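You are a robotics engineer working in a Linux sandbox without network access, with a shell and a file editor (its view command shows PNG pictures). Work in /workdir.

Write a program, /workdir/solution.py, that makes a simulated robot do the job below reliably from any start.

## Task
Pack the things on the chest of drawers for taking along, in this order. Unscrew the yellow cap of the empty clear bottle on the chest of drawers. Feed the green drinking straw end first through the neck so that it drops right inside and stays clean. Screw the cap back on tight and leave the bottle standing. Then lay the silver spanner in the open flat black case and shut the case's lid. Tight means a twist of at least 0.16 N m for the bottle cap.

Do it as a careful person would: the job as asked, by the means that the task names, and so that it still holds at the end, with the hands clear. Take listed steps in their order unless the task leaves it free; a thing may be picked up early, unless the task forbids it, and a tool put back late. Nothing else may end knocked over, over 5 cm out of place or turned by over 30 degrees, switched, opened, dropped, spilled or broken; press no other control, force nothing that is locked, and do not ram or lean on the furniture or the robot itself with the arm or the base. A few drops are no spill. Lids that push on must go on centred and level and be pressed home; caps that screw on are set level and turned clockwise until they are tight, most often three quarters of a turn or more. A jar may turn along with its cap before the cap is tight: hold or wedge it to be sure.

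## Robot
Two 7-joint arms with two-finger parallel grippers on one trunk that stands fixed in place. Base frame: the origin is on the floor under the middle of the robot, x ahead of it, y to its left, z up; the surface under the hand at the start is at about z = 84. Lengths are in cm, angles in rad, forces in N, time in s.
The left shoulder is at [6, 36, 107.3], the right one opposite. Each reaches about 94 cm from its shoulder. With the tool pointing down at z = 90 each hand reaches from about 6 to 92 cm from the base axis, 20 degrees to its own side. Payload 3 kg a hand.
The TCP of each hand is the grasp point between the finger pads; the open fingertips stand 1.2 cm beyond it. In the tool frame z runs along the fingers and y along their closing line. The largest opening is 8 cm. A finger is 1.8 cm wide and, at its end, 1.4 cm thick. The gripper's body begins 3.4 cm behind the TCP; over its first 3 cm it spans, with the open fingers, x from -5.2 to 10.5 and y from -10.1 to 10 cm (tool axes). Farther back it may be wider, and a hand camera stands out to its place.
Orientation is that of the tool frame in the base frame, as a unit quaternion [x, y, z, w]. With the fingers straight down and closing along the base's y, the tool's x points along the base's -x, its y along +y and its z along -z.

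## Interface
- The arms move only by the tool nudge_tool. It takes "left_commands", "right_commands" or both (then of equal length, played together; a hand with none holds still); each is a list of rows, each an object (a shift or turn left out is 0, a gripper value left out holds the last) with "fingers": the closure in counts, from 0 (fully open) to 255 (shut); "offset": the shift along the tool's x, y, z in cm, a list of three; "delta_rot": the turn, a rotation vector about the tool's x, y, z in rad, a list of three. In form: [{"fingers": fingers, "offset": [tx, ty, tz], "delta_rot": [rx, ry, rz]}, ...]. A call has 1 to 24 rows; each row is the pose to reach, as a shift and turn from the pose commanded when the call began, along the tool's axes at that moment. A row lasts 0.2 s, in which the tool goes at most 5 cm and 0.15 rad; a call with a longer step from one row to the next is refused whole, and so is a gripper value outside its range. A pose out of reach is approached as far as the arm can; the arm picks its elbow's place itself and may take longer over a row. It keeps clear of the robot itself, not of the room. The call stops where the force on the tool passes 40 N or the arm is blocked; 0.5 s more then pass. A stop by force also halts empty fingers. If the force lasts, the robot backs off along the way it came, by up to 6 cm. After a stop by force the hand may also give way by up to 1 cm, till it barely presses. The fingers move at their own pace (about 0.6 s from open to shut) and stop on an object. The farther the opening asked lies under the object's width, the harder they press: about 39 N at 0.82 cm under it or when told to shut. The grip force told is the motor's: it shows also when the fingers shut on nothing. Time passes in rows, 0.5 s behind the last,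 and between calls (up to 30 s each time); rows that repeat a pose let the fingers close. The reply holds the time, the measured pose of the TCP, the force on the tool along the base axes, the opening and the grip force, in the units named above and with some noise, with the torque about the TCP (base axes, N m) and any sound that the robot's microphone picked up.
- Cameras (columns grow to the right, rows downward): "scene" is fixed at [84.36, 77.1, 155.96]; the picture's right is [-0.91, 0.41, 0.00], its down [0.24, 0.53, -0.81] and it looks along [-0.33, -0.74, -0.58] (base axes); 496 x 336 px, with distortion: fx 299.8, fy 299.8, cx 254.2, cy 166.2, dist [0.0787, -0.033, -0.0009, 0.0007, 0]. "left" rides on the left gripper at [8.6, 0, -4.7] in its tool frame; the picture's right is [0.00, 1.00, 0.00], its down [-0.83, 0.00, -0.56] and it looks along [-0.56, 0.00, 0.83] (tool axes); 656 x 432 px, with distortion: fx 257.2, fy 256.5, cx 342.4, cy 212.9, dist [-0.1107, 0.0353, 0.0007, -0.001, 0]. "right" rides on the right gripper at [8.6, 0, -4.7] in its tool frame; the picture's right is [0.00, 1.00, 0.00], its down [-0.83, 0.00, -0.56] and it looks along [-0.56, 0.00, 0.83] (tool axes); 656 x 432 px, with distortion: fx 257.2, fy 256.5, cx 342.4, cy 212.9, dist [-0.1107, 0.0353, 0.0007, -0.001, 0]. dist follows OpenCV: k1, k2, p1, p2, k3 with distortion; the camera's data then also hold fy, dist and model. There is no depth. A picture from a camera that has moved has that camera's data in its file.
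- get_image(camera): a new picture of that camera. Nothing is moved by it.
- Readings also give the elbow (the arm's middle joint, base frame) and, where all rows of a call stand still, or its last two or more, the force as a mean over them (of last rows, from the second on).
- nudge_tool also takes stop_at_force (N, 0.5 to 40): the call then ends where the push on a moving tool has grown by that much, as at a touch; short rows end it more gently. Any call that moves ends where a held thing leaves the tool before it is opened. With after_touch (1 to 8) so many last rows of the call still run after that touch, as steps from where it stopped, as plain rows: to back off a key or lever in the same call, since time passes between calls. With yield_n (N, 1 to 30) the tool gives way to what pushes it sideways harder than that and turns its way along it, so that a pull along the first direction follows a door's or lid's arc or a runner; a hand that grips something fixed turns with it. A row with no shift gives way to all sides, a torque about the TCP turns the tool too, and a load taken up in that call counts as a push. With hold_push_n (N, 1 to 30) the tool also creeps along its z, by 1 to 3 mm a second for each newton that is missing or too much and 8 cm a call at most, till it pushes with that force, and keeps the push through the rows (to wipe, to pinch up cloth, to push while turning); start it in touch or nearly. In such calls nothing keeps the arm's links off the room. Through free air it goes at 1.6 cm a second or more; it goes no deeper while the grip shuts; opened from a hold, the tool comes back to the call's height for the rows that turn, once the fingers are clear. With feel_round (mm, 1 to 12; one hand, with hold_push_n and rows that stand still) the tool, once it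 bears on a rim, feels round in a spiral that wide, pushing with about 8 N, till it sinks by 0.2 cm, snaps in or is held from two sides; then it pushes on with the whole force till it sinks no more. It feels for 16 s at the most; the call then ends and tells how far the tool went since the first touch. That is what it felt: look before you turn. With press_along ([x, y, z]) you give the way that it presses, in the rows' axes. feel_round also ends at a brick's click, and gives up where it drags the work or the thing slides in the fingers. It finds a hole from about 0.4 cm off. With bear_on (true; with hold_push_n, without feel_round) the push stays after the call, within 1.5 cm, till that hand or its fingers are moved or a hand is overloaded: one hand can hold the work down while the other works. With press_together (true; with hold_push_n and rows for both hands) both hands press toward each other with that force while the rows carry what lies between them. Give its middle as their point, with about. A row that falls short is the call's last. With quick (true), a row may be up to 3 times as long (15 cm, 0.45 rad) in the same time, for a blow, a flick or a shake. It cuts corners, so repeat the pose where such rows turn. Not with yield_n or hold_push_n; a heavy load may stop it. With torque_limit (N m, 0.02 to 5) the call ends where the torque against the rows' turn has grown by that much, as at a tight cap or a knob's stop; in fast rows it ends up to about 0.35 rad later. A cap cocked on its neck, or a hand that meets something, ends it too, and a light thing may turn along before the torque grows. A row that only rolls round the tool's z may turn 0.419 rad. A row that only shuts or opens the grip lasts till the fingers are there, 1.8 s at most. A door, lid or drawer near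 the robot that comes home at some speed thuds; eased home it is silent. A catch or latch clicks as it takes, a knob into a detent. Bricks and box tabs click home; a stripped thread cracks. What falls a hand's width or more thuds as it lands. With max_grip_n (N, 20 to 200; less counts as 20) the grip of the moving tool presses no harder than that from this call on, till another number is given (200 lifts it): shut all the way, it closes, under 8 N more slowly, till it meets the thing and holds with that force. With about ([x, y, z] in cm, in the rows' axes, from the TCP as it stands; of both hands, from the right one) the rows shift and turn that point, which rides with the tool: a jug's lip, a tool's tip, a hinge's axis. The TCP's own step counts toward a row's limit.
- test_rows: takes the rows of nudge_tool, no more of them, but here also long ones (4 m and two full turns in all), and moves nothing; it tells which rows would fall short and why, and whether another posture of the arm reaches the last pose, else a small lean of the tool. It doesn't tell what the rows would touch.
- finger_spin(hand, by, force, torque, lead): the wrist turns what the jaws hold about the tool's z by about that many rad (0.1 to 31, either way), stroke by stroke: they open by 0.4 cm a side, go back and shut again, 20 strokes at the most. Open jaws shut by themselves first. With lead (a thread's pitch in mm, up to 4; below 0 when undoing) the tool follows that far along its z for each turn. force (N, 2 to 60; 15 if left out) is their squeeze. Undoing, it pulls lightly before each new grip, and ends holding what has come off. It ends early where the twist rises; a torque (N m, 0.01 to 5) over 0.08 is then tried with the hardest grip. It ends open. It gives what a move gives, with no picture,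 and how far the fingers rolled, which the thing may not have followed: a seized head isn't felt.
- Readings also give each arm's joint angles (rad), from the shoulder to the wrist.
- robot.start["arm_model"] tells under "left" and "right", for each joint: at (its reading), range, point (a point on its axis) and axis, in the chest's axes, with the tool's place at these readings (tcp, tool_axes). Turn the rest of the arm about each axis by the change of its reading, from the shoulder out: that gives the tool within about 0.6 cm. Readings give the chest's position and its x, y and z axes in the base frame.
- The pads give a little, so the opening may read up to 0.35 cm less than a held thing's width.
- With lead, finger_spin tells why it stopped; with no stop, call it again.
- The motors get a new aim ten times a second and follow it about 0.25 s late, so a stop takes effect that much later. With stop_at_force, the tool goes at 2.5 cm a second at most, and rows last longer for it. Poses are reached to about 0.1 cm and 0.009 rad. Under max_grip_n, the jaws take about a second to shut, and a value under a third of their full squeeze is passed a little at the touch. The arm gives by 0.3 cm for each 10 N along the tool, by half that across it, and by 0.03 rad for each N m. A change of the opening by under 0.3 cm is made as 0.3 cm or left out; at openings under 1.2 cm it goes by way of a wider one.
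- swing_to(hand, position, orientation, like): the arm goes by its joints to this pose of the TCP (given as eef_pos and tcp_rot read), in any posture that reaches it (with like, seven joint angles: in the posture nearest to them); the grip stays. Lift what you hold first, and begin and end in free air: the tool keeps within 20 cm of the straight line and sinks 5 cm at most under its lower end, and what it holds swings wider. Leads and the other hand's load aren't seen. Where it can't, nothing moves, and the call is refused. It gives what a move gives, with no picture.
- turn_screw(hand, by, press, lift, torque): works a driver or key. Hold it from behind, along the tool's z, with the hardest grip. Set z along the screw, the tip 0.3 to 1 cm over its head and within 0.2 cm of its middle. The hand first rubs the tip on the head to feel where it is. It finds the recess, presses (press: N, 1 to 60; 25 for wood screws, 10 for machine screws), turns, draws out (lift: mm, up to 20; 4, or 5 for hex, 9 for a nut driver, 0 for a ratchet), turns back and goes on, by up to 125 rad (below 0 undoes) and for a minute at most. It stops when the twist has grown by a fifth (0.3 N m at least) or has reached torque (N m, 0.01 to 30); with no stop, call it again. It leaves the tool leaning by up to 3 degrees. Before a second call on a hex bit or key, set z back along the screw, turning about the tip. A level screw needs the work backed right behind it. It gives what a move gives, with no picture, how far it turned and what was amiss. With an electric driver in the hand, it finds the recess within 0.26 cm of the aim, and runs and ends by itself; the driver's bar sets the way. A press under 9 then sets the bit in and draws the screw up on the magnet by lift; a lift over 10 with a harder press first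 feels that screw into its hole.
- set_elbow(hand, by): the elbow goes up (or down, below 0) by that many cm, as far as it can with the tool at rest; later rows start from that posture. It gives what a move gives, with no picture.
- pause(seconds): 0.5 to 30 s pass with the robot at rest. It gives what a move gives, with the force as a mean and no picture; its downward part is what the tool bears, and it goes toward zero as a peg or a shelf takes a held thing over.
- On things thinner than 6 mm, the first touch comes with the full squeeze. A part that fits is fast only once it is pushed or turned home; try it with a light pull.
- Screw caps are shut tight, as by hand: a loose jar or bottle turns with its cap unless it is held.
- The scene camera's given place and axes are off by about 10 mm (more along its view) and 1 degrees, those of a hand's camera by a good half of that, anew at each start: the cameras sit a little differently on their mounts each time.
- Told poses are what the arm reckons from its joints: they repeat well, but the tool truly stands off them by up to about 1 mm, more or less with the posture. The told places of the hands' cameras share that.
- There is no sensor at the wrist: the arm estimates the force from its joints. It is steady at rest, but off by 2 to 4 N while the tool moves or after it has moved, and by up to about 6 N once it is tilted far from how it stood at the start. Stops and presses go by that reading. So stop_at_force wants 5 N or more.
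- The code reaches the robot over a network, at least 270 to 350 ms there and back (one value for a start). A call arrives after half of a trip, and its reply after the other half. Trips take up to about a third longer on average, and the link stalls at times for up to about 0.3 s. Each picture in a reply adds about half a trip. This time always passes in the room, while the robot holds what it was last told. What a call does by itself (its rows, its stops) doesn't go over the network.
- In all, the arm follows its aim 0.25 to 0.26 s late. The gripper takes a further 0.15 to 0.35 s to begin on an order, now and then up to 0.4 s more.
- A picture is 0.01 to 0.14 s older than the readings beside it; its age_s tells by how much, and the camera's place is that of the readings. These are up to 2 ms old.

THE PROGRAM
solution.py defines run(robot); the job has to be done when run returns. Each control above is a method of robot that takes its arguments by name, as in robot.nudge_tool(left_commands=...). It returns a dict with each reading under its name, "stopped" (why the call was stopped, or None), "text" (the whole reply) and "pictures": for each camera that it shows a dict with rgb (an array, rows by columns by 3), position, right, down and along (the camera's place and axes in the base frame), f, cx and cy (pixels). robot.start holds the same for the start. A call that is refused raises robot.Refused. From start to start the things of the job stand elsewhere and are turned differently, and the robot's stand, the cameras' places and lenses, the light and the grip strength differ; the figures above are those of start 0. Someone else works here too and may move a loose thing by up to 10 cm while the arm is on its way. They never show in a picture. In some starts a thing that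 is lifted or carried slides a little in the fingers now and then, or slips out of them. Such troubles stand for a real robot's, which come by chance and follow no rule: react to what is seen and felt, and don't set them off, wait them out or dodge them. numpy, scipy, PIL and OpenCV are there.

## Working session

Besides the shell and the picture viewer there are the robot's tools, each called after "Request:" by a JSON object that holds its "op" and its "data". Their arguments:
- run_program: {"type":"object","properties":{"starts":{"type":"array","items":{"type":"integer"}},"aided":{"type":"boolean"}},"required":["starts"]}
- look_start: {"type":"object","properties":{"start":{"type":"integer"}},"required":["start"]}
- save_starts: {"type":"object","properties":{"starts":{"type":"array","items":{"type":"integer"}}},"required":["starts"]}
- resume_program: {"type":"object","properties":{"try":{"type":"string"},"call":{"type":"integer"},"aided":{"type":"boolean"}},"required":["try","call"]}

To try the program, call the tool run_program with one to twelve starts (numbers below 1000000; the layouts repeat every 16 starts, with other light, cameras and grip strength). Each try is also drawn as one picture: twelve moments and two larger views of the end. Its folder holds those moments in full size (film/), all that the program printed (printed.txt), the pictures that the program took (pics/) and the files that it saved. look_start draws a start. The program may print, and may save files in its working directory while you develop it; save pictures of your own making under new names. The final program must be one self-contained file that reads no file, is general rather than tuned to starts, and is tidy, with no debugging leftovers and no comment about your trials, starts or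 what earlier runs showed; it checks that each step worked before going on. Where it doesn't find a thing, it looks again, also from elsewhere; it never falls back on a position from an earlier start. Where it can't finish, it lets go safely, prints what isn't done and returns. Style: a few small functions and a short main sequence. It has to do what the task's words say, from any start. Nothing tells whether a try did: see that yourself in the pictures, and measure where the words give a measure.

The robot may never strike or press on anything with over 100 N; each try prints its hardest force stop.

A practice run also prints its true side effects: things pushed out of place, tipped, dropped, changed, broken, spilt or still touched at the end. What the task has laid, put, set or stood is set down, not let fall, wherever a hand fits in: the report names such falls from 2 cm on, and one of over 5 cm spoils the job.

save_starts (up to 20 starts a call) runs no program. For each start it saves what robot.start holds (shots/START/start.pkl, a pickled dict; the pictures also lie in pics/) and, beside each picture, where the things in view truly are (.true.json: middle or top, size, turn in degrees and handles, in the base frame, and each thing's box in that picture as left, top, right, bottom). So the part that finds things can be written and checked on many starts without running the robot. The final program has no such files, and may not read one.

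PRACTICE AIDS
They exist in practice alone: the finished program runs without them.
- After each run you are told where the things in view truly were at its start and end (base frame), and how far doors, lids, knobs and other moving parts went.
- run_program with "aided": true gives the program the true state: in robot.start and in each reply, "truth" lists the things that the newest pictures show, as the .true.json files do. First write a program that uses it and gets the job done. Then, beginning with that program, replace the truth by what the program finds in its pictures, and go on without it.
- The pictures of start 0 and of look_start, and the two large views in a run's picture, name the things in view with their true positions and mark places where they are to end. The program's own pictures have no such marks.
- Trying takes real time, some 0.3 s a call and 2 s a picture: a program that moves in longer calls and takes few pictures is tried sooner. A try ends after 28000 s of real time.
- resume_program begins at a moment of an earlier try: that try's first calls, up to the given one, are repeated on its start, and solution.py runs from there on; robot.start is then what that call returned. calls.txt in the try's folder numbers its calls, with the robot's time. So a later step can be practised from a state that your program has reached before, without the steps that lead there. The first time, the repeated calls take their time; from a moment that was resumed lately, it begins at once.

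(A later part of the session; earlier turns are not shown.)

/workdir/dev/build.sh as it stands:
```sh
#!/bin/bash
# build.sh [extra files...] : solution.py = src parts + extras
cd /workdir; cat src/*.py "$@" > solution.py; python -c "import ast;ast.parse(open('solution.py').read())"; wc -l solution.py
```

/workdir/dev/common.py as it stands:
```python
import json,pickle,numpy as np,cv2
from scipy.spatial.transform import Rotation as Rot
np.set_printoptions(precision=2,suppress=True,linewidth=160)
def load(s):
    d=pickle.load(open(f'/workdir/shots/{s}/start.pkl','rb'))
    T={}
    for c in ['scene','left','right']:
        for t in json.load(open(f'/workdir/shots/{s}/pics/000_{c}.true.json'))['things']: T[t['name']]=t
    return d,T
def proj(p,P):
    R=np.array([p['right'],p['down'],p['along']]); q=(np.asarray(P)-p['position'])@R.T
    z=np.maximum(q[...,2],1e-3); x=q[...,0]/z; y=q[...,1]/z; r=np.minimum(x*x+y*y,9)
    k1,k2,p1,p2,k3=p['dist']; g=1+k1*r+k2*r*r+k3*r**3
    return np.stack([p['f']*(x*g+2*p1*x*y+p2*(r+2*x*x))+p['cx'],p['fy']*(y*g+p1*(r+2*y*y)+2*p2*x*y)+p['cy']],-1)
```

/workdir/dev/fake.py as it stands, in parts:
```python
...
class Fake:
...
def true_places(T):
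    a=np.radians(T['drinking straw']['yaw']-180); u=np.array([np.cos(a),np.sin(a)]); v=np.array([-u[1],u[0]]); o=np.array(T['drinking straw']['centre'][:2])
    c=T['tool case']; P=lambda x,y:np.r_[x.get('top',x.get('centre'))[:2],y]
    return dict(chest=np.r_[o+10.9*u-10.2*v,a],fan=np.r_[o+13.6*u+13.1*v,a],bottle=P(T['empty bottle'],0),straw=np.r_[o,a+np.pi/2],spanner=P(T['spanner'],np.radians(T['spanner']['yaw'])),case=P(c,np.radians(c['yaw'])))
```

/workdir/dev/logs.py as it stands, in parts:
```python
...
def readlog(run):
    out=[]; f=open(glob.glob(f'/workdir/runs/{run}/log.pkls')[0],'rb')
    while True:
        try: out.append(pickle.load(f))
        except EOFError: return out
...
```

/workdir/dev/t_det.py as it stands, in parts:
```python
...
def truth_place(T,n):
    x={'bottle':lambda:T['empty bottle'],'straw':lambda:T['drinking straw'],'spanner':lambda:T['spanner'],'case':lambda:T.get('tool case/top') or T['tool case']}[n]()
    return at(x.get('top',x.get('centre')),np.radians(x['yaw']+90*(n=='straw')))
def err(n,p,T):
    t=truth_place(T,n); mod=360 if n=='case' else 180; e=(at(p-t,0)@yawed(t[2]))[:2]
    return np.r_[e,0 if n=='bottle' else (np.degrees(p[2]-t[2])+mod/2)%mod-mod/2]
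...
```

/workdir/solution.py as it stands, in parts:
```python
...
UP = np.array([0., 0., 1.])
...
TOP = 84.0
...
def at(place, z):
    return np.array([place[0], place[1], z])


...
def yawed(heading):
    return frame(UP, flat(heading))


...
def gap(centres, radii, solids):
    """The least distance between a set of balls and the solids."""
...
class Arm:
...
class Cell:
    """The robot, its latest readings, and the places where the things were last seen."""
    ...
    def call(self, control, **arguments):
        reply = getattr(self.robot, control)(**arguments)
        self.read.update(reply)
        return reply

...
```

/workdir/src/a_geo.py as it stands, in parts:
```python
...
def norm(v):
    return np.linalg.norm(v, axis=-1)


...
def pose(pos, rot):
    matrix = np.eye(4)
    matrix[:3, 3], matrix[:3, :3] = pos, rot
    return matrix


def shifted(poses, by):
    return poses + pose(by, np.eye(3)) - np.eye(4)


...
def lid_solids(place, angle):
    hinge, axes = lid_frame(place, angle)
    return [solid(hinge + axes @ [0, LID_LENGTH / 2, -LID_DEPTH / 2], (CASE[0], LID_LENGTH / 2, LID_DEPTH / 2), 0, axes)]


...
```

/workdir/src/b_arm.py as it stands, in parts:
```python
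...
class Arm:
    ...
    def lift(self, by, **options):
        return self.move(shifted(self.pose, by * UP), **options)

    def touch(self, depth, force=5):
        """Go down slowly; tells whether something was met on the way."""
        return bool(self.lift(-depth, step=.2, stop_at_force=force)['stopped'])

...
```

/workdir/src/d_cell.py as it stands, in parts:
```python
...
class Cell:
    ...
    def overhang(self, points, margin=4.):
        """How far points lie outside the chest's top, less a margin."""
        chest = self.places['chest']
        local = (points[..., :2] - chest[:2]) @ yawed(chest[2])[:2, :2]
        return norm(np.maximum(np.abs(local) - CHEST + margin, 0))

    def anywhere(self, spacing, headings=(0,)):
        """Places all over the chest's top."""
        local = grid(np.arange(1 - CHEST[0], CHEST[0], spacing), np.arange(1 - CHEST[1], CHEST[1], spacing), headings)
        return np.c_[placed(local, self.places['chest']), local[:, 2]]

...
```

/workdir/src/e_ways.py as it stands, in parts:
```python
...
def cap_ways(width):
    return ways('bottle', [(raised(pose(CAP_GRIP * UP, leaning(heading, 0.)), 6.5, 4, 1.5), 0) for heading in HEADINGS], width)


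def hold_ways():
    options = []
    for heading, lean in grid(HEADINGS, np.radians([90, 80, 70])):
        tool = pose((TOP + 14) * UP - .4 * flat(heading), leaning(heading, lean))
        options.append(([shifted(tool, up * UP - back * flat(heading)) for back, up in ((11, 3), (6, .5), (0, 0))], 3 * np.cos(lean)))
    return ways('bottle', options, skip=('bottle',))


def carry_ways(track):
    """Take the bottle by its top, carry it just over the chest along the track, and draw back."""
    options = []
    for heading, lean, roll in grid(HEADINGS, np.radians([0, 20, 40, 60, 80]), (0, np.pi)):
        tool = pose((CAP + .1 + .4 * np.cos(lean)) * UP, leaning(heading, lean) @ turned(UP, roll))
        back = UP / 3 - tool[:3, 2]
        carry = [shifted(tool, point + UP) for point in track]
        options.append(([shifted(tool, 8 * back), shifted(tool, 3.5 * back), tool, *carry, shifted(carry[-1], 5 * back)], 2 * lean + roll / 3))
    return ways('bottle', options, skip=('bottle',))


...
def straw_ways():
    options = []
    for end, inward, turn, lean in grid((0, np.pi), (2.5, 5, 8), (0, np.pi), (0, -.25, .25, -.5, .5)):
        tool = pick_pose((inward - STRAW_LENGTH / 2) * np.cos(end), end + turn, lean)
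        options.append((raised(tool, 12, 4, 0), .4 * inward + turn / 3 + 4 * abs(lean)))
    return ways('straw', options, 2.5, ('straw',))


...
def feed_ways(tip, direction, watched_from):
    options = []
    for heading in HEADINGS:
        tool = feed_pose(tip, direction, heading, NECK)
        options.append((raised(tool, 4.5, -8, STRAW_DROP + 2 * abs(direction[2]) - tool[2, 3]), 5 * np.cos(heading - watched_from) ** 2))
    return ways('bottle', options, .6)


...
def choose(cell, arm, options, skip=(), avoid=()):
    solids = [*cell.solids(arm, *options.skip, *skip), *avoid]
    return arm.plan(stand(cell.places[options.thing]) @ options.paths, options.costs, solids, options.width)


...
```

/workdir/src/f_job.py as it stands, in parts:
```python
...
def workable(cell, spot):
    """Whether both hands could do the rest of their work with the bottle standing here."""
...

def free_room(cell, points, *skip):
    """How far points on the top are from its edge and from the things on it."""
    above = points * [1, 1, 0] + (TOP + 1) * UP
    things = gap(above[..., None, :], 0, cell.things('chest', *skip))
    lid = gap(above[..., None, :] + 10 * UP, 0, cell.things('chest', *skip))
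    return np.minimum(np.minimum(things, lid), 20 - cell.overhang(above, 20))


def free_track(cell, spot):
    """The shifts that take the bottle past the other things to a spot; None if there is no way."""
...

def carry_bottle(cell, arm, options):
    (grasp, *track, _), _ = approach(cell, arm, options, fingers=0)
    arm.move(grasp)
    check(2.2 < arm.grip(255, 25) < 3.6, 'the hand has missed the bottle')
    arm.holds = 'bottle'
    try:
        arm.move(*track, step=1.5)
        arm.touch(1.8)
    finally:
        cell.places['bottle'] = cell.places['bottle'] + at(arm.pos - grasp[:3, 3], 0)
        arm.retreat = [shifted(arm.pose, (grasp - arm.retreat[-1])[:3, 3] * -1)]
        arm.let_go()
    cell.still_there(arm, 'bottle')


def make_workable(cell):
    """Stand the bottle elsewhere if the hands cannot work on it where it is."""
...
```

```bash
cd /workdir && dev/build.sh dev/dbg.py && python -m pyflakes solution.py 2>/dev/null | head; cat > dev/t_plan.py <<'E'
from logs import *
from fake import *
import time,sys
Cell.still_there=lambda s,a,n,v=None: True
Arm.picture=lambda s: None
Arm.grip=lambda s,c,f=200: (s.cell.call('nudge_tool',**{s.side+'_commands':[{'fingers':min(c,155)}]}),3.)[1]
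Arm.touch=lambda s,d,f=5: s.lift(-1)
for n in eval(sys.argv[1]):
    r=Fake(n,Chain); c=Cell(r); c.places=true_places(r.T); t=time.time(); b=c.places['bottle'].copy()
    try: make_workable(c); print(n,b,'->',c.places['bottle'],'chest frame',((c.places['bottle']-c.places['straw'])[:2]@yawed(c.places['chest'][2])[:2,:2]).round(0),workable(c,c.places['bottle']),f'{time.time()-t:.1f}s',r.t)
    except Trouble as e: print(n,e,time.time()-t)
E
cd dev && python t_plan.py "range(16)"
```

```text
1259 solution.py
0 [65.   5.4  0. ] -> [65.   5.4  0. ] chest frame [  7. -20.] True 0.4s 0
1 [83.2 -7.7  0. ] -> [54.27  3.75  0.  ] chest frame [ -4. -29.] True 2.1s 22.59999999999998
2 [74.8 -8.8  0. ] -> [74.8 -8.8  0. ] chest frame [ 14. -23.] True 0.3s 0
3 [58.3 11.4  0. ] -> [58.3 11.4  0. ] chest frame [ -7. -20.] True 0.4s 0
4 [69.3  3.   0. ] -> [69.3  3.   0. ] chest frame [  7. -19.] True 0.3s 0
5 [70.6  0.2  0. ] -> [70.6  0.2  0. ] chest frame [ 15. -20.] True 0.3s 0
6 [63.6 16.3  0. ] -> [66.99 -0.49  0.  ] chest frame [  8. -23.] True 1.0s 16.19999999999999
7 [62.5 58.1  0. ] -> [42.7 27.   0. ] chest frame [  8. -43.] True 1.0s 20.599999999999977
8 [85.2 -3.5  0. ] -> [69.83  2.34  0.  ] chest frame [  8. -19.] True 2.8s 20.599999999999987
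9 [74.  -1.5  0. ] -> [58.51  5.16  0.  ] chest frame [ -2. -25.] True 2.1s 20.599999999999987
10 [63.6  7.8  0. ] -> [57.77 -2.58  0.  ] chest frame [ -2. -31.] True 1.4s 15.399999999999993
11 [63.2  9.5  0. ] -> [58.51  5.16  0.  ] chest frame [ -2. -25.] True 1.5s 14.999999999999995
12 [73.4 -1.7  0. ] -> [62.01  4.48  0.  ] chest frame [ -4. -23.] True 1.5s 15.999999999999991
13 [82.  -7.1  0. ] -> [ 70.5  -15.31   0.  ] chest frame [ 16. -31.] True 2.2s 20.19999999999999
14 there is no spot at which the bottle can be worked on 0.9034452438354492
15 [70.4  9.8  0. ] -> [57.74  5.84  0.  ] chest frame [  2. -25.] True 1.0s 15.799999999999992
```

```bash
cd /workdir && wc -l src/*.py && cd dev && cat > t14.py <<'E'
from logs import *
from fake import *
r=Fake(14,Chain); cell=c=Cell(r); c.places=true_places(r.T); print(c.places)
spots = cell.anywhere(2)
room = free_room(cell, spots, 'bottle')
reach = np.maximum(norm(spots - at(cell.right.shoulder, 0)) - 68, 0)
costs = reach - 1.5 * np.minimum(room, 10) + .1 * norm(spots - cell.places['bottle'])
for i in [i for i in np.argsort(costs) if room[i] > 4.5][:25]:
    s=spots[i]; t=free_track(c,s); b=c.places['bottle']; c.places['bottle']=s
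    res=[(lambda x: f'{x.room:.1f}' if x else '-')(choose(c,a,w,skip=('left','right'))) for a,w in [(c.right,cap_ways(8.)),(c.left,hold_ways()),(c.left,feed_ways(np.array([-19, 0, 1]), np.array([-1, 0, 0]), 0)),(c.left,straw_ways())]]
    c.places['bottle']=b
    print(s,((s-c.places['straw'])[:2]@yawed(c.places['chest'][2])[:2,:2]).round(0),f'room {room[i]:.1f} d {norm(s - at(cell.right.shoulder, 0)):.0f}',t is not None,res)
E
python t14.py
```

```text
  238 src/a_geo.py
  193 src/b_arm.py
  230 src/c_see.py
  129 src/d_cell.py
  134 src/e_ways.py
  304 src/f_job.py
 1228 total
{'chest': array([78.09, 13.18, -0.79]), 'fan': array([96.48, 27.75, -0.79]), 'bottle': array([81.1, 11.9,  0. ]), 'straw': array([77.6 , 28.1 ,  0.79]), 'spanner': array([59.9 , 16.3 , -1.54]), 'case': array([68.9, -4. ,  2.9])}
[51.44  2.36  0.  ] [ -0. -37.] room 8.6 d 59 False ['3.0', '3.0', '2.2', '1.8']
[51.44 -0.47  0.  ] [  2. -39.] room 8.3 d 58 False ['3.0', '3.0', '2.2', '1.8']
[52.85  3.78  0.  ] [ -0. -35.] room 8.0 d 61 False ['3.0', '2.9', '2.2', '1.8']
[51.44  5.19  0.  ] [ -2. -35.] room 7.9 d 61 False ['3.0', '3.0', '2.2', '1.8']
[51.44 -3.3   0.  ] [  4. -41.] room 7.6 d 56 False ['3.0', '3.0', '2.2', '1.8']
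[52.85  6.6   0.  ] [ -2. -33.] room 7.2 d 63 False ['3.0', '2.9', '2.2', '1.8']
[52.85  0.95  0.  ] [  2. -37.] room 7.3 d 60 False ['3.0', '2.9', '2.2', '1.8']
[50.02  0.95  0.  ] [ -0. -39.] room 7.3 d 57 False ['3.0', '3.0', '2.2', '1.8']
[54.27  5.19  0.  ] [ -0. -33.] room 6.9 d 63 False ['3.0', '3.0', '2.2', '1.8']
[50.02  3.78  0.  ] [ -2. -37.] room 7.0 d 59 False ['3.0', '3.0', '2.2', '1.8']
[50.02 -1.88  0.  ] [  2. -41.] room 7.0 d 56 False ['3.0', '3.0', '2.2', '1.8']
[51.44  8.02  0.  ] [ -4. -33.] room 6.7 d 63 False ['3.0', '3.0', '2.2', '1.8']
[52.85  9.43  0.  ] [ -4. -31.] room 6.4 d 65 False ['3.0', '2.9', '2.2', '1.8']
[52.85 -1.88  0.  ] [  4. -39.] room 6.6 d 58 False ['3.0', '3.0', '2.2', '1.8']
[51.44 -6.12  0.  ] [  6. -43.] room 6.7 d 54 False ['3.0', '3.0', '2.2', '1.8']
[54.27  2.36  0.  ] [  2. -35.] room 6.2 d 62 False ['3.0', '3.0', '2.2', '1.8']
[65.58 -3.3   0.  ] [ 14. -31.] room 5.7 d 68 False ['3.0', '2.4', '2.2', '1.8']
[50.02  6.6   0.  ] [ -4. -35.] room 6.1 d 61 False ['3.0', '3.0', '2.2', '1.8']
[50.02 -4.71  0.  ] [  4. -43.] room 6.1 d 54 False ['3.0', '3.0', '2.2', '1.8']
[52.85 -4.71  0.  ] [  6. -41.] room 5.9 d 56 False ['3.0', '3.0', '2.2', '1.8']
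[54.27 -0.47  0.  ] [  4. -37.] room 5.6 d 60 False ['3.0', '3.0', '2.2', '1.8']
[54.27  8.02  0.  ] [ -2. -31.] room 5.4 d 65 False ['3.0', '3.0', '2.2', '1.8']
[48.61  2.36  0.  ] [ -2. -39.] room 5.8 d 57 False ['3.0', '3.0', '2.2', '1.8']
[48.61 -0.47  0.  ] [ -0. -41.] room 5.8 d 55 False ['3.0', '3.0', '2.2', '1.8']
[55.68  3.78  0.  ] [  2. -33.] room 5.2 d 64 False ['3.0', '2.8', '2.2', '1.8']
```

```bash
cd /workdir && python - <<'E'
p='src/f_job.py'; s=open(p).read()
a=s.index('def free_room'); b=s.index('def carry_bottle')
s=s[:a]+'''def free_room(cell, spots, *skip):
    """How far spots on the top are from its edge and from the things on it."""
    column = spots[..., None, :] * [1, 1, 0] + np.outer(TOP + np.array([1, 11, 21]), UP)
    things = cell.things('chest', *skip) + lid_solids(cell.places['case'], 0.)
    return np.minimum(gap(column, 0, things), 20 - cell.overhang(spots, 20))


def free_track(cell, spot):
    """The shifts that take the bottle round the tall things, and if it can be the flat ones, to a spot; or None."""
    start = at(cell.places['bottle'], 0)
    bends = np.vstack([(start + spot) / 2, cell.anywhere(3)])
    points = np.concatenate([np.linspace(start, bends, 12), np.linspace(bends, spot, 12)])
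    room = free_room(cell, points, 'bottle', 'straw', 'spanner')
    costs = norm(bends - start) + norm(spot - bends) + 2 * np.maximum(6 - free_room(cell, points, 'bottle'), 0).sum(0)
    costs[room.min(0) < min(4.5, room[0, 0] - .3)] = np.inf
    return [0 * start, bends[costs.argmin()] - start, spot - start] if np.isfinite(costs.min()) else None


'''+s[b:]
s=s.replace("arm.touch(1.8)","arm.touch(2.1)").replace("shifted(arm.pose, (grasp - arm.retreat[-1])[:3, 3] * -1)","shifted(arm.pose, (arm.retreat[-1] - grasp)[:3, 3])")
open(p,'w').write(s)
p='src/e_ways.py'; s=open(p).read()
s=s.replace("shifted(tool, point + UP) for point in track","shifted(tool, point + 1.3 * UP) for point in track")
open(p,'w').write(s)
E
cd dev && python t_plan.py "[1,7,8,13,14]" && cd .. && dev/build.sh dev/dbg.py
```

```text
1 [83.2 -7.7  0. ] -> [55.68  5.16  0.  ] chest frame [ -4. -27.] True 2.3s 22.59999999999998
7 [62.5 58.1  0. ] -> [38.7 27.   0. ] chest frame [  4. -43.] True 2.1s 25.599999999999973
8 [85.2 -3.5  0. ] -> [50.03 -6.16  0.  ] chest frame [ -0. -39.] True 1.9s 25.199999999999974
13 [82.  -7.1  0. ] -> [56.36 -6.83  0.  ] chest frame [ -0. -35.] True 2.0s 24.399999999999977
14 [81.1 11.9  0. ] -> [51.44 -0.47  0.  ] chest frame [  2. -39.] True 0.8s 19.99999999999998
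1259 solution.py
```

Request:
{"op": "run_program", "data": {"starts": [0,7,8], "aided": true}}

```text
start 0: the program ran to its end; ended at 466 s after 229 calls; force stops 0; side effects: spare bottle was pushed out of place; picture: runs/016_start0/film.png
truly, at the start (base frame, cm): empty bottle middle [65.0, 5.4, 95.2], turned 145.0 degrees; drinking straw middle [74.0, 24.5, 84.3], turned 135.0 degrees; spare bottle top [65.0, 5.4, 84.4], turned 145.0 degrees; spanner middle [58.5, 18.2, 84.3], turned 62.0 degrees; tool case top [56.5, -10.4, 84.4], turned -119.0 degrees; tool case lid middle [65.6, -15.4, 92.8], turned to 115.0 degrees (shut 0.0, open 115.0); bottle cap middle [65.0, 5.4, 106.0], turned 145.0 degrees
truly, at the end (base frame, cm): empty bottle middle [47.6, 1.9, 95.2], turned 146.0 degrees; drinking straw middle [47.9, 1.8, 95.1], turned 17.0 degrees; spare bottle top [47.6, 1.9, 84.4], turned 146.0 degrees; tool case top [55.8, -9.9, 84.4], turned -120.0 degrees; tool case lid middle [55.7, -9.8, 88.6], turned to -0.0 degrees (shut 0.0, open 115.0); bottle cap middle [47.6, 1.9, 106.0], turned 49.0 degrees; tool case middle [55.8, -9.9, 85.7], turned -120.0 degrees; top chest drawer middle [70.3, 14.5, 71.4], slid to 0.0 (shut 0.0, open 34.3); desk fan plug middle [95.3, -1.9, 104.0], turned -135.0 degrees
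truly, parts that move: tool case lid turns from 0 (shut) to 115 (open) degrees: 115 at the start, -0 to 115 on the way, -0 at the end; desk fan vanes turns from 0 (shut) to 180 (open) degrees: 0 at the start, 0 to 0 on the way, 0 at the end; top chest drawer slides from 0 (shut) to 343 (open) mm: 0 at the start, 0 to 0 on the way, 0 at the end; desk fan speed dial turns from 0 (shut) to 120 (open) degrees: 0 at the start, 0 to 0 on the way, 0 at the end; second chest drawer slides from 0 (shut) to 343 (open) mm: 0 at the start, 0 to 0 on the way, 0 at the end
feed_straw: the bottle has moved
feed_straw: the straw has moved
lay_spanner: the case has moved
lay_spanner: the case has moved
Done.

start 7: the program ran to its end; ended at 310 s after 152 calls; force stops 0; side effects: spare bottle was pushed out of place; spare bottle/cap is still touched; green straw was dropped, not set down; picture: runs/016_start7/film.png
truly, at the start (base frame, cm): empty bottle middle [62.5, 58.1, 95.2], turned 162.0 degrees; drinking straw middle [35.0, 69.7, 84.3], turned 180.0 degrees; spare bottle top [62.5, 58.1, 84.4], turned 162.0 degrees; spanner middle [33.2, 38.8, 84.3], turned 118.0 degrees; tool case top [55.4, 34.4, 84.4], turned -82.0 degrees; tool case lid middle [65.6, 35.9, 92.8], turned to 115.0 degrees (shut 0.0, open 115.0); bottle cap middle [62.5, 58.1, 106.0], turned 162.0 degrees; desk fan vanes middle [46.4, 83.3, 110.5], turned to 0.0 degrees (shut 0.0, open 180.0)
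truly, at the end (base frame, cm): empty bottle middle [40.6, 27.0, 95.2], turned 161.0 degrees; spare bottle top [40.6, 27.0, 84.4], turned 161.0 degrees; spanner middle [33.2, 38.8, 84.3], turned 118.0 degrees; tool case top [55.4, 34.4, 84.4], turned -82.0 degrees; tool case lid middle [65.6, 35.9, 92.8], turned to 115.0 degrees (shut 0.0, open 115.0); bottle cap middle [35.4, 10.2, 122.9], turned 42.0 degrees; desk fan vanes middle [46.4, 83.3, 110.5], turned to 0.0 degrees (shut 0.0, open 180.0); desk fan middle [50.5, 84.1, 103.9], turned -80.0 degrees; desk fan speed dial middle [43.6, 82.8, 88.7], turned to 0.0 degrees (shut 0.0, open 120.0); desk fan plug middle [68.7, 66.0, 104.0], turned -90.0 degrees
truly, parts that move: tool case lid turns from 0 (shut) to 115 (open) degrees: 115 at the start, 115 to 115 on the way, 115 at the end; desk fan vanes turns from 0 (shut) to 180 (open) degrees: 0 at the start, 0 to 0 on the way, 0 at the end; desk fan speed dial turns from 0 (shut) to 120 (open) degrees: 0 at the start, 0 to 0 on the way, 0 at the end; top chest drawer slides from 0 (shut) to 343 (open) mm: 0 at the start, 0 to 0 on the way, 0 at the end; second chest drawer slides from 0 (shut) to 343 (open) mm: 0 at the start, 0 to 0 on the way, 0 at the end
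feed_straw: the straw is not in the bottle
feed_straw: the straw is not to be seen
feed_straw: the straw is not to be seen
feed_straw: the straw is not to be seen
Not done: feed_straw, screw_cap_on, lay_spanner, lower_lid, latch_lid

start 8: the program ran to its end; ended at 391 s after 172 calls; force stops 0; side effects: spare bottle was pushed out of place; picture: runs/016_start8/film.png
truly, at the start (base frame, cm): empty bottle middle [85.2, -3.5, 95.2], turned 158.0 degrees; drinking straw middle [77.6, 21.0, 84.3], turned 135.0 degrees; spare bottle top [85.2, -3.5, 84.4], turned 158.0 degrees; spanner middle [57.1, 4.9, 84.3], turned -87.0 degrees; tool case top [65.7, -16.2, 84.4], turned -24.0 degrees; tool case lid middle [69.9, -6.8, 92.8], turned to 115.0 degrees (shut 0.0, open 115.0); desk fan vanes middle [95.3, 22.6, 110.5], turned to 0.0 degrees (shut 0.0, open 180.0); bottle cap middle [85.2, -3.5, 106.0], turned 158.0 degrees
truly, at the end (base frame, cm): empty bottle middle [50.0, -3.6, 95.2], turned 161.0 degrees; drinking straw middle [50.0, -4.0, 95.1], turned 165.0 degrees; spare bottle top [50.0, -3.6, 84.4], turned 161.0 degrees; tool case lid middle [65.7, -16.2, 88.6], turned to -0.0 degrees (shut 0.0, open 115.0); tool case middle [65.7, -16.2, 85.7], turned -24.0 degrees; bottle cap middle [50.0, -3.6, 106.0], turned 8.0 degrees; desk fan plug middle [98.8, -5.5, 104.0], turned -135.0 degrees
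truly, parts that move: tool case lid turns from 0 (shut) to 115 (open) degrees: 115 at the start, -0 to 115 on the way, -0 at the end; desk fan vanes turns from 0 (shut) to 180 (open) degrees: 0 at the start, 0 to 0 on the way, 0 at the end; top chest drawer slides from 0 (shut) to 343 (open) mm: 0 at the start, 0 to 0 on the way, 0 at the end; desk fan speed dial turns from 0 (shut) to 120 (open) degrees: 0 at the start, 0 to 0 on the way, 0 at the end; second chest drawer slides from 0 (shut) to 343 (open) mm: 0 at the start, 0 to 0 on the way, 0 at the end
lower_lid: the case has moved
latch_lid: the case has moved
latch_lid: the case has moved
latch_lid: the case has moved
Done.
```

```bash
cd /workdir && cat > dev/tr.sh <<'E'
#!/bin/bash
# tr.sh RUN from to : compact trace
awk -v a=$2 -v b=$3 '$1=="REFUSED"{if(p)print substr($0,1,90);next} {p=($1>=a&&$1<=b)} p' /workdir/runs/$1/trace.txt | sed -e 's/<attempt//; s/<attemp\b//; s/, the commanded.*//; s/; the commanded pose.*//' -e "s/{'camera': '[a-z]*'} //; s/'//g; s/stopped in row/row/; s/the force on the tool changed by as much as was asked/FORCE/; s/, /,/g" | cut -c1-${4:-190}
E
chmod +x dev/tr.sh; cat > dev/err.py <<'E'
from t_det import truth_place,err
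from logs import *
log=readlog(sys.argv[1]); idx=eval(sys.argv[2]) if len(sys.argv)>2 else range(15,len(log))
for i in idx:
    l=log[i]; nxt=log[min(i+1,len(log)-1)]; out=f"{i} t{l['read']['t']:.0f} {l['cam'][0]} {l['tag'][:30]:30}"
    for n in('bottle','straw','spanner','case'):
        if n in nxt['places']:
            try: out+=f" {n[:3]} {truth_place(l['truth'],n)[:2].round(1)} e{norm(err(n,nxt['places'][n],l['truth'])[:2]):.1f}"
            except Exception: pass
    print(out)
E
cd dev; python err.py 016_start0; ./tr.sh 016_start0 40 100
```

```text
15 t64 l still_there<approach<hold_bott bot [65.   5.4] e0.3 str [74.  24.5] e0.0 spa [58.5 18.2] e0.1 cas [ 56.5 -10.4] e0.1
16 t66 l still_there<approach<hold_bott bot [65.   5.4] e0.3 str [74.  24.5] e0.0 spa [58.5 18.2] e0.1 cas [ 56.5 -10.4] e0.1
17 t75 r still_there<approach<unscrew_c bot [65.   5.5] e0.3 str [74.  24.5] e0.0 spa [58.5 18.2] e0.1 cas [ 56.5 -10.4] e0.1
18 t77 r still_there<approach<unscrew_c bot [65.   5.5] e0.2 str [74.  24.5] e0.0 spa [58.5 18.2] e0.1 cas [ 56.5 -10.4] e0.1
19 t119 r look<watch_bottle<feed_straw<a bot [65.   5.5] e0.2 str [74.  24.5] e0.0 spa [58.5 18.2] e0.1 cas [ 56.5 -10.4] e0.1
20 t137 l still_there<approach<carry_bot bot [65.1  5.5] e0.1 str [74.  24.5] e0.0 spa [58.5 18.2] e0.1 cas [ 56.5 -10.4] e0.1
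21 t139 l still_there<approach<carry_bot bot [65.1  5.5] e17.8 str [74.  24.5] e0.0 spa [58.5 18.2] e0.1 cas [ 56.5 -10.4] e0.1
22 t154 l still_there<carry_bottle<make_ bot [47.5  1.8] e0.1 str [74.  24.5] e0.0 spa [58.5 18.2] e0.1 cas [ 56.5 -10.4] e0.1
23 t162 l still_there<approach<pick_stra bot [47.5  1.8] e0.1 str [74.  24.5] e0.1 spa [58.5 18.2] e0.1 cas [ 56.5 -10.4] e0.1
24 t164 l still_there<approach<pick_stra bot [47.5  1.8] e0.1 str [74.  24.5] e0.1 spa [58.5 18.2] e0.1 cas [ 56.5 -10.4] e0.1
25 t182 l feed_straw<attempt             bot [47.5  1.8] e0.1 str [47.6  1.7] e35.0 spa [58.5 18.2] e0.1 cas [ 56.5 -10.4] e0.1
26 t182 r feed_straw<attempt             bot [47.5  1.8] e0.1 str [47.6  1.7] e35.0 spa [58.5 18.2] e0.1 cas [ 56.5 -10.4] e0.1
27 t187 r look<search<still_there<feed_s bot [47.5  1.8] e0.1 str [47.6  1.8] e34.9 spa [58.5 18.2] e0.1 cas [ 56.5 -10.4] e0.1
28 t194 r look<search<still_there<feed_s bot [47.5  1.8] e0.2 str [47.9  1.8] e34.7 spa [58.5 18.2] e0.1 cas [ 56.5 -10.4] e0.1
29 t202 r look<watch_bottle<feed_straw<a bot [47.5  1.8] e0.2 str [47.9  1.7] e34.8 spa [58.5 18.2] e0.1 cas [ 56.5 -10.4] e0.1
30 t212 l still_there<approach<pick_stra bot [47.5  1.8] e0.2 str [44.9  9.8] e32.7 spa [58.5 18.2] e0.1 cas [ 56.5 -10.4] e0.1
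31 t218 l look<search<still_there<approa bot [47.5  1.8] e0.2 str [44.9  9.8] e32.7 spa [58.5 18.2] e0.1 cas [ 56.5 -10.4] e0.1
32 t221 l look<search<still_there<approa bot [47.5  1.8] e0.2 str [44.9  9.8] e0.2 spa [58.5 18.2] e0.1 cas [ 56.5 -10.4] e0.1
33 t221 r look<watch_bottle<feed_straw<a bot [47.5  1.8] e0.2 str [44.9  9.8] e0.2 spa [58.5 18.2] e0.1 cas [ 56.5 -10.4] e0.1
34 t228 l still_there<approach<pick_stra bot [47.5  1.8] e0.2 str [44.9  9.8] e0.1 spa [58.5 18.2] e0.1 cas [ 56.5 -10.4] e0.1
35 t230 l still_there<approach<pick_stra bot [47.5  1.8] e0.2 str [44.9  9.8] e0.1 spa [58.5 18.2] e0.1 cas [ 56.5 -10.4] e0.1
36 t244 l feed_straw<attempt             bot [47.5  1.8] e0.2 str [47.3  1.8] e8.3 spa [58.5 18.2] e0.1 cas [ 56.5 -10.4] e0.1
37 t244 r feed_straw<attempt             bot [47.5  1.8] e0.2 str [47.3  1.8] e8.3 spa [58.5 18.2] e0.1 cas [ 56.5 -10.4] e0.1
38 t246 l feed_straw<attempt             bot [47.5  1.8] e0.2 str [47.5  1.8] e8.4 spa [58.5 18.2] e0.1 cas [ 56.5 -10.4] e0.1
39 t246 r feed_straw<attempt             bot [47.5  1.8] e0.2 str [47.5  1.8] e8.4 spa [58.5 18.2] e0.1 cas [ 56.5 -10.4] e0.1
40 t256 l feed_straw<attempt             bot [47.5  1.8] e0.2 str [47.3  2. ] e8.1 spa [58.5 18.2] e0.1 cas [ 56.5 -10.4] e0.1
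41 t256 r feed_straw<attempt             bot [47.5  1.8] e0.2 spa [58.5 18.2] e0.1 cas [ 56.5 -10.4] e0.1
42 t267 l still_there<approach<hold_bott bot [47.5  1.8] e0.1 spa [58.5 18.2] e0.1 cas [ 56.5 -10.4] e0.1
43 t269 l still_there<approach<hold_bott bot [47.5  1.8] e0.2 spa [58.5 18.2] e0.1 cas [ 56.5 -10.4] e0.1
44 t277 r still_there<approach<screw_cap bot [47.5  1.8] e0.5 spa [58.5 18.2] e0.1 cas [ 56.5 -10.4] e0.1
45 t279 r still_there<approach<screw_cap bot [47.5  1.8] e0.6 spa [58.5 18.2] e0.1 cas [ 56.5 -10.4] e0.1
46 t347 r still_there<approach<lay_spann bot [47.6  1.9] e0.5 spa [58.5 18.2] e0.2 cas [ 56.5 -10.4] e0.1
47 t349 r still_there<approach<lay_spann bot [47.6  1.9] e0.5 spa [58.5 18.2] e0.2 cas [ 56.5 -10.4] e0.1
48 t363 r still_there<approach<lay_spann bot [47.6  1.9] e0.5 spa [53.6 -8.8] e27.3 cas [ 56.5 -10.4] e0.5
49 t365 r still_there<approach<lay_spann bot [47.6  1.9] e0.5 spa [55.  -9.8] e28.1 cas [ 56.5 -10.4] e11.3
50 t373 r look<search<still_there<approa bot [47.6  1.9] e0.5 spa [ 47.9 -23. ] e42.4 cas [ 56.5 -10.4] e2.7
51 t379 r still_there<approach<lay_spann bot [47.6  1.9] e0.5 spa [58.5 18.2] e0.2 cas [ 56.5 -10.4] e2.7
52 t381 r still_there<approach<lay_spann bot [47.6  1.9] e0.5 spa [58.5 18.2] e0.2 cas [ 56.5 -10.4] e2.7
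53 t393 r still_there<approach<lay_spann bot [47.6  1.9] e0.5 spa [60.6 -6.9] e25.1 cas [ 56.5 -10.4] e0.1
54 t397 r look<search<still_there<approa bot [47.6  1.9] e0.5 spa [ 51.4 -12.9] e31.8 cas [ 56.5 -10.4] e0.0
55 t402 r still_there<approach<lay_spann bot [47.6  1.9] e0.5 spa [58.4 18.3] e0.2 cas [ 56.5 -10.4] e0.0
56 t404 r still_there<approach<lay_spann bot [47.6  1.9] e0.5 spa [58.4 18.3] e0.2 cas [ 56.5 -10.4] e0.0
57 t417 r still_there<approach<lay_spann bot [47.6  1.9] e0.5 spa [52.4 -9.4] e28.4 cas [ 56.5 -10.4] e0.8
58 t419 r still_there<approach<lay_spann bot [47.6  1.9] e0.5 spa [ 53.7 -10.9] e29.6 cas [ 56.5 -10.4] e0.5
59 t427 r lay_spanner<attempt            bot [47.6  1.9] e0.5 cas [ 56.4 -10.3] e0.5
60 t437 r still_there<approach<lower_lid bot [47.6  1.9] e0.5 cas [ 56.4 -10.3] e0.3
61 t439 r still_there<approach<lower_lid bot [47.6  1.9] e0.5 cas [ 56.4 -10.3] e0.0
62 t457 r still_there<approach<latch_lid bot [47.6  1.9] e0.5 cas [55.8 -9.9] e0.2
63 t459 r still_there<approach<latch_lid bot [47.6  1.9] e0.5 cas [55.8 -9.9] e0.2
40 t76.6 move<approach<unscrew_cap R  [65.34,5.57,110.46] F[0.1,-2.0,0.3] w7.99 g0.0 
41 t76.6 picture<picture<still_there<approach<unscrew_cap R [65.34,5.57,110.46] F[0.1,-2.0,0.3] w7.99 g0.0  pic18
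42 t78.3 move<unscrew_cap R  [65.33,5.57,106.52] F[0.4,-0.9,-0.6] w7.99 g0.1 
43 t112.8 spin<unscrew_cap R {by: -12,force: 30,lead: -3} [65.15,5.39,107.49] F[1.8,-0.3,-0.2] w3.02 g26.5 {stopped: it has come off its thread and is still held,fingers rolled: -7.697,strok
44 t114.0 move<lift<unscrew_cap R  [65.15,5.37,111.99] F[1.4,1.3,1.1] w3.02 g38.7 
45 t118.7 swing<travel<look<watch_bottle<feed_straw R  [56.71,-9.31,123.56] F[1.9,-0.7,-1.6] w3.02 g38.7  dq0.02
46 t118.7 picture<picture<look<watch_bottle<feed_straw R [56.71,-9.31,123.56] F[1.9,-0.7,-1.6] w3.02 g38.7  pic19
47 t120.5 grip<let_go<feed_straw L {max_grip_n: 200} [65.05,5.48,98.09] F[-2.1,-2.5,-1.8] w7.99 g0.1 
48 t122.4 move<withdraw<let_go<feed_straw L  [62.1,16.19,100.98] F[-1.7,-2.4,-0.8] w7.99 g0.0 
REFUSED swing_to it found no way there; nothing moved
49 t126.2 swing<travel<park<make_workable<feed_straw R  [42.36,-25.4,134.1] F[0.1,0.2,-2.1] w3.02 g38.5  dq0.01
REFUSED swing_to it found no way there; nothing moved
50 t128.0 swing<travel<park<make_workable<feed_straw R  [31.98,-33.28,137.1] F[1.4,-1.2,-2.2] w3.02 g37.9  dq0.01
51 t129.5 swing<travel<park<make_workable<feed_straw R  [20.02,-39.95,138.02] F[1.8,-0.3,-1.3] w3.02 g38.7  dq0.00
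52 t132.9 swing<travel<approach<carry_bottle<make_workable<feed_straw< L  [58.28,1.22,116.85] F[-1.0,-2.1,-1.9] w7.99 g0.1  dq0.05
53 t134.5 swing<travel<approach<carry_bottle<make_workable<feed_straw< L  [56.43,-2.45,116.28] F[-0.9,-0.8,0.7] w7.99 g0.2  dq0.07
54 t136.2 swing<travel<approach<carry_bottle<make_workable<feed_straw< L  [65.17,5.4,117.11] F[-0.5,0.6,-0.1] w7.99 g0.0  dq0.00
55 t137.2 move<approach<carry_bottle<make_workable<feed_straw L  [65.06,5.39,117.1] F[-0.1,-0.1,0.3] w7.99 g0.0 
56 t137.2 picture<picture<still_there<approach<carry_bottle<make_worka L [65.06,5.39,117.1] F[-0.1,-0.1,0.3] w7.99 g0.0  pic20
57 t139.3 move<approach<carry_bottle<make_workable<feed_straw L  [65.21,5.4,111.11] F[-0.4,-0.2,0.4] w7.99 g0.2 
58 t139.3 picture<picture<still_there<approach<carry_bottle<make_worka L [65.21,5.4,111.11] F[-0.4,-0.2,0.4] w7.99 g0.2  pic21
59 t140.9 move<carry_bottle<make_workable<feed_straw L  [65.05,5.4,106.52] F[-1.3,-1.3,0.5] w7.99 g0.0 
60 t144.1 grip<carry_bottle<make_workable<feed_straw L {max_grip_n: 25} [65.06,5.41,106.49] F[-2.0,-0.7,0.1] w2.48 g22.9 
61 t147.9 move<carry_bottle<make_workable<feed_straw L  [47.74,1.66,107.8] F[-0.9,0.6,-0.3] w2.48 g23.2 
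62 t150.6 move<lift<touch<carry_bottle<make_workable<feed_straw L {stop_at_force: 5} [47.75,1.69,106.5] F[-1.5,-0.8,0.4] w2.48 g22.8 {stopped: "row 10 (left hand): FORCE
63 t152.4 grip<let_go<carry_bottle<make_workable<feed_straw L {max_grip_n: 200} [47.75,1.69,106.5] F[-1.4,-0.9,0.2] w7.96 g0.0 
64 t154.2 move<withdraw<let_go<carry_bottle<make_workable<feed_straw<a L  [47.72,1.79,117.23] F[-0.7,-0.9,0.8] w7.96 g0.1 
65 t154.2 picture<picture<still_there<carry_bottle<make_workable<feed_ L [47.72,1.79,117.23] F[-0.7,-0.9,0.8] w7.96 g0.1  pic22
66 t160.1 swing<travel<approach<pick_straw<feed_straw L  [68.14,18.66,97.29] F[-1.4,-0.2,-0.1] w7.96 g0.1  dq0.01
67 t161.6 move<approach<pick_straw<feed_straw L  [68.17,18.7,97.3] F[-1.2,-0.2,-0.1] w2.63 g0.1 
68 t161.6 picture<picture<still_there<approach<pick_straw<feed_straw<a L [68.17,18.7,97.3] F[-1.2,-0.2,-0.1] w2.63 g0.1  pic23
69 t163.7 move<approach<pick_straw<feed_straw L  [68.29,18.79,89.29] F[-0.8,-1.3,-0.3] w2.63 g0.1 
70 t163.7 picture<picture<still_there<approach<pick_straw<feed_straw<a L [68.29,18.79,89.29] F[-0.8,-1.3,-0.3] w2.63 g0.1  pic24
71 t165.3 move<pick_straw<feed_straw L  [68.31,18.8,85.36] F[-0.8,-0.3,0.6] w2.63 g0.1 
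72 t166.7 grip<pinch<pick_straw<feed_straw L {max_grip_n: 200} [68.3,18.78,85.34] F[-1.0,-0.5,0.1] w1.22 g0.0 
73 t167.9 grip<pinch<pick_straw<feed_straw L {max_grip_n: 200} [68.3,18.77,85.34] F[-0.8,-0.5,0.0] w0.68 g0.2 
74 t169.3 grip<pinch<pick_straw<feed_straw L {max_grip_n: 200} [68.3,18.78,85.34] F[-0.7,-0.5,0.1] w1.26 g0.0 
75 t170.6 grip<pinch<pick_straw<feed_straw L {max_grip_n: 200} [68.3,18.78,85.34] F[-0.7,-0.4,-0.1] w0.58 g1.3 
76 t172.6 move<lift<pick_straw<feed_straw L  [68.23,18.83,93.32] F[-0.2,0.4,-1.2] w0.58 g2.4 
77 t176.6 swing<travel<feed_straw L  [52.81,-11.1,117.99] F[-0.3,-0.1,-0.6] w0.58 g1.1  dq0.02
78 t179.1 swing<travel<feed_straw L  [51.79,-7.39,127.69] F[1.2,-1.5,-1.4] w0.58 g1.1  dq0.03
REFUSED swing_to it found no way there; nothing moved
79 t180.9 swing<travel<feed_straw L  [48.55,-1.55,129.57] F[1.6,-2.1,-0.7] w0.58 g1.4  dq0.03
80 t182.1 swing<travel<feed_straw L  [48.56,1.73,129.82] F[2.3,-1.5,-0.1] w0.58 g1.0  dq0.03
81 t182.1 picture<picture<feed_straw L [48.56,1.73,129.82] F[2.3,-1.5,-0.1] w0.58 g1.0  pic25
82 t182.1 picture<picture<feed_straw R [20.04,-39.95,138.01] F[0.0,0.5,-2.4] w3.02 g38.4  pic26
83 t186.8 swing<travel<look<search<still_there<feed_straw R  [38.93,-3.14,107.63] F[1.2,0.2,-0.4] w3.02 g38.2  dq0.01
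84 t186.8 picture<picture<look<search<still_there<feed_straw R [38.93,-3.14,107.63] F[1.2,0.2,-0.4] w3.02 g38.2  pic27
85 t190.9 swing<travel<look<search<still_there<feed_straw R  [36.38,-0.47,107.87] F[0.6,-0.8,0.1] w3.02 g38.3  dq0.02
86 t193.0 swing<travel<look<search<still_there<feed_straw R  [37.07,0.58,110.36] F[2.1,-1.5,-1.3] w3.02 g37.9  dq0.03
87 t194.3 swing<travel<look<search<still_there<feed_straw R  [41.04,-0.16,115.51] F[0.2,-0.3,-1.5] w3.02 g38.2  dq0.01
88 t194.3 picture<picture<look<search<still_there<feed_straw R [41.04,-0.16,115.51] F[0.2,-0.3,-1.5] w3.02 g38.2  pic28
89 t198.6 swing<travel<look<watch_bottle<feed_straw R  [34.7,0.96,112.39] F[1.5,1.7,-1.1] w3.02 g38.5  dq0.00
90 t200.0 swing<travel<look<watch_bottle<feed_straw R  [36.04,-1.59,121.32] F[1.2,-1.1,-1.8] w3.02 g38.4  dq0.01
91 t201.6 swing<travel<look<watch_bottle<feed_straw R  [36.79,-10.87,123.59] F[0.8,0.9,-1.7] w3.02 g38.0  dq0.02
92 t201.6 picture<picture<look<watch_bottle<feed_straw R [36.79,-10.87,123.59] F[0.8,0.9,-1.7] w3.02 g38.0  pic29
93 t203.8 grip<let_go<feed_straw L {max_grip_n: 200} [48.55,1.75,129.81] F[2.4,-1.3,-0.9] w7.99 g0.0 {heard: thud,thud}
94 t206.8 swing<travel<approach<pick_straw<feed_straw L  [47.32,-5.51,121.12] F[0.7,0.0,0.8] w7.99 g0.1  dq0.01
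95 t208.6 swing<travel<approach<pick_straw<feed_straw L  [56.17,2.4,106.8] F[0.6,-0.5,-0.6] w7.99 g0.1  dq0.01
96 t210.4 swing<travel<approach<pick_straw<feed_straw L  [68.21,18.77,97.32] F[-1.4,-1.3,0.4] w7.99 g0.0  dq0.02
97 t212.0 move<approach<pick_straw<feed_straw L  [68.25,18.82,97.28] F[-1.5,-1.4,0.0] w2.66 g0.1 
98 t212.0 picture<picture<still_there<approach<pick_straw<feed_straw<a L [68.25,18.82,97.28] F[-1.5,-1.4,0.0] w2.66 g0.1  pic30
99 t215.2 swing<travel<look<search<still_there<approach<pick_straw<fee L  [65.17,12.05,100.13] F[-0.8,-0.1,-0.5] w2.66 g0.0  dq0.00
100 t216.7 swing<travel<look<search<still_there<approach<pick_straw<fee L  [64.43,14.94,103.22] F[-0.7,0.0,-0.9] w2.66 g0.2  dq0.05
```

```bash
cd /workdir/dev; python logs.py 016_start0 "[15,16,18,19,36,37,38,39,40,41,44,45]" 3 620; ./tr.sh 016_start0 140 160 170; python err.py 016_start7 "range(15,32)" | cut -c1-110
```

```text
140 t277.4 picture<picture<still_there<approach<screw_cap_on R [47.51,1.59,113.03] F[0.9,-0.4,-0.3] w3.02 g38.8  pic44
141 t279.1 move<approach<screw_cap_on R  [47.43,1.34,110.46] F[1.6,-0.8,-0.2] w3.02 g38.3 
142 t279.1 picture<picture<still_there<approach<screw_cap_on R [47.43,1.34,110.46] F[1.6,-0.8,-0.2] w3.02 g38.3  pic45
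143 t280.7 move<screw_cap_on R  [47.44,2.32,108.02] F[2.3,-0.7,-0.4] w3.02 g38.5 
144 t282.3 move<lift<touch<screw_cap_on R {stop_at_force: 5} [47.46,2.33,107.73] F[0.9,-0.6,0.1] w3.02 g38.0 {stopped: "row 4 (right hand): FORCE
145 t294.5 screw_cap_on R {hold_push_n: 6,feel_round: 5} [47.43,1.84,106.98] F[1.8,-0.2,-0.8] w3.02 g38.6 {stopped: row 2 (right hand): it sank and bears again,or is held
146 t332.7 spin<screw_cap_on R {by: 12,force: 25,lead: 3,torque: 0.4} [47.37,1.87,106.62] F[1.1,-1.1,-1.3] w4.72 g0.0 {stopped: the twist at the wrist rose to the torque 
147 t334.0 grip<let_go<screw_cap_on R {max_grip_n: 200} [47.37,1.87,106.62] F[1.2,-1.1,-1.3] w7.99 g0.0 
148 t335.4 move<withdraw<let_go<screw_cap_on R  [47.34,1.85,112.6] F[1.3,-0.9,-3.3] w7.99 g0.0 
149 t336.8 grip<let_go<screw_cap_on L {max_grip_n: 200} [47.63,2.09,97.91] F[-0.8,-2.2,-1.6] w7.96 g0.1 
150 t339.5 move<withdraw<let_go<screw_cap_on L  [50.46,12.47,101.0] F[-1.2,-3.5,-1.6] w7.96 g0.2 
151 t342.6 swing<travel<park<free_arm<lay_spanner L  [19.96,59.98,138.04] F[-1.7,-0.2,-0.7] w7.96 g0.1  dq0.01
152 t345.3 swing<travel<approach<lay_spanner R  [58.42,18.09,97.24] F[0.6,-1.6,-0.3] w7.99 g0.1  dq0.04
153 t346.9 move<approach<lay_spanner R  [58.55,18.06,97.32] F[-0.1,-3.2,-0.7] w3.31 g0.2 
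154 t346.9 picture<picture<still_there<approach<lay_spanner R [58.55,18.06,97.32] F[-0.1,-3.2,-0.7] w3.31 g0.2  pic46
155 t349.0 move<approach<lay_spanner R  [58.23,18.22,89.35] F[0.3,0.3,-0.7] w3.31 g0.1 
156 t349.0 picture<picture<still_there<approach<lay_spanner R [58.23,18.22,89.35] F[0.3,0.3,-0.7] w3.31 g0.1  pic47
157 t350.7 move<lay_spanner R  [58.34,18.1,85.38] F[1.5,0.8,-1.4] w3.31 g0.1 
158 t352.2 grip<lay_spanner R {max_grip_n: 200} [58.35,18.07,85.33] F[2.4,1.2,-2.0] w0.94 g39.2 
159 t353.9 move<lift<lay_spanner R  [58.37,18.0,93.3] F[1.0,2.2,-1.8] w0.94 g38.5 
160 t358.0 swing<travel<approach<lay_spanner R  [71.5,-3.51,118.74] F[2.0,-0.4,-2.4] w0.94 g38.6  dq0.00
15 t74 l still_there<approach<carry_bot bot [62.5 58.1] e0.1 str [35.  69.7] e0.1 spa [33.2 38.8] e0.2 cas [55
16 t76 l still_there<approach<carry_bot bot [62.5 58.1] e38.1 str [35.  69.7] e0.1 spa [33.2 38.8] e0.2 cas [5
17 t96 l still_there<carry_bottle<make_ bot [40.5 26.9] e0.2 str [35.  69.7] e0.1 spa [33.2 38.8] e0.2 cas [55
18 t102 l still_there<approach<hold_bott bot [40.5 26.9] e0.2 str [35.  69.7] e0.1 spa [33.2 38.8] e0.2 cas [5
19 t104 l still_there<approach<hold_bott bot [40.5 26.9] e0.2 str [35.  69.7] e0.1 spa [33.2 38.8] e0.2 cas [5
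20 t114 r still_there<approach<unscrew_c bot [40.5 26.9] e0.1 str [35.  69.7] e0.1 spa [33.2 38.8] e0.2 cas [5
21 t115 r still_there<approach<unscrew_c bot [40.5 26.9] e0.0 str [35.  69.7] e0.1 spa [33.2 38.8] e0.2 cas [5
22 t158 r look<watch_bottle<feed_straw<a bot [40.5 26.9] e0.0 str [35.  69.7] e0.1 spa [33.2 38.8] e0.2 cas [5
23 t173 l still_there<approach<pick_stra bot [40.5 26.9] e0.0 str [35.  69.7] e0.2 spa [33.2 38.8] e0.2 cas [5
24 t176 l still_there<approach<pick_stra bot [40.5 26.9] e0.0 str [35.  69.7] e0.2 spa [33.2 38.8] e0.2 cas [5
25 t190 l feed_straw<attempt             bot [40.5 26.9] e0.0 str [40.4 26.8] e43.4 spa [33.2 38.8] e0.2 cas [
26 t190 r feed_straw<attempt             bot [40.5 26.9] e0.7 str [40.4 26.9] e43.3 spa [33.2 38.8] e0.2 cas [
27 t193 l feed_straw<attempt             bot [40.5 26.9] e0.7 str [40.2 25.7] e44.5 spa [33.2 38.8] e0.2 cas [
28 t193 r feed_straw<attempt             bot [40.5 26.9] e0.7 str [40.2 25.7] e44.5 spa [33.2 38.8] e0.2 cas [
29 t203 l feed_straw<attempt             bot [40.6 27. ] e0.8 str [ 31.1 -12.9] e82.9 spa [33.2 38.8] e0.2 cas
30 t203 r feed_straw<attempt             bot [40.6 27. ] e0.8 str [ 31.1 -12.9] e82.9 spa [33.2 38.8] e0.2 cas
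31 t206 r look<watch_bottle<feed_straw<a bot [40.6 27. ] e0.8 str [ 31.1 -12.9] e82.9 spa [33.2 38.8] e0.2 cas
```

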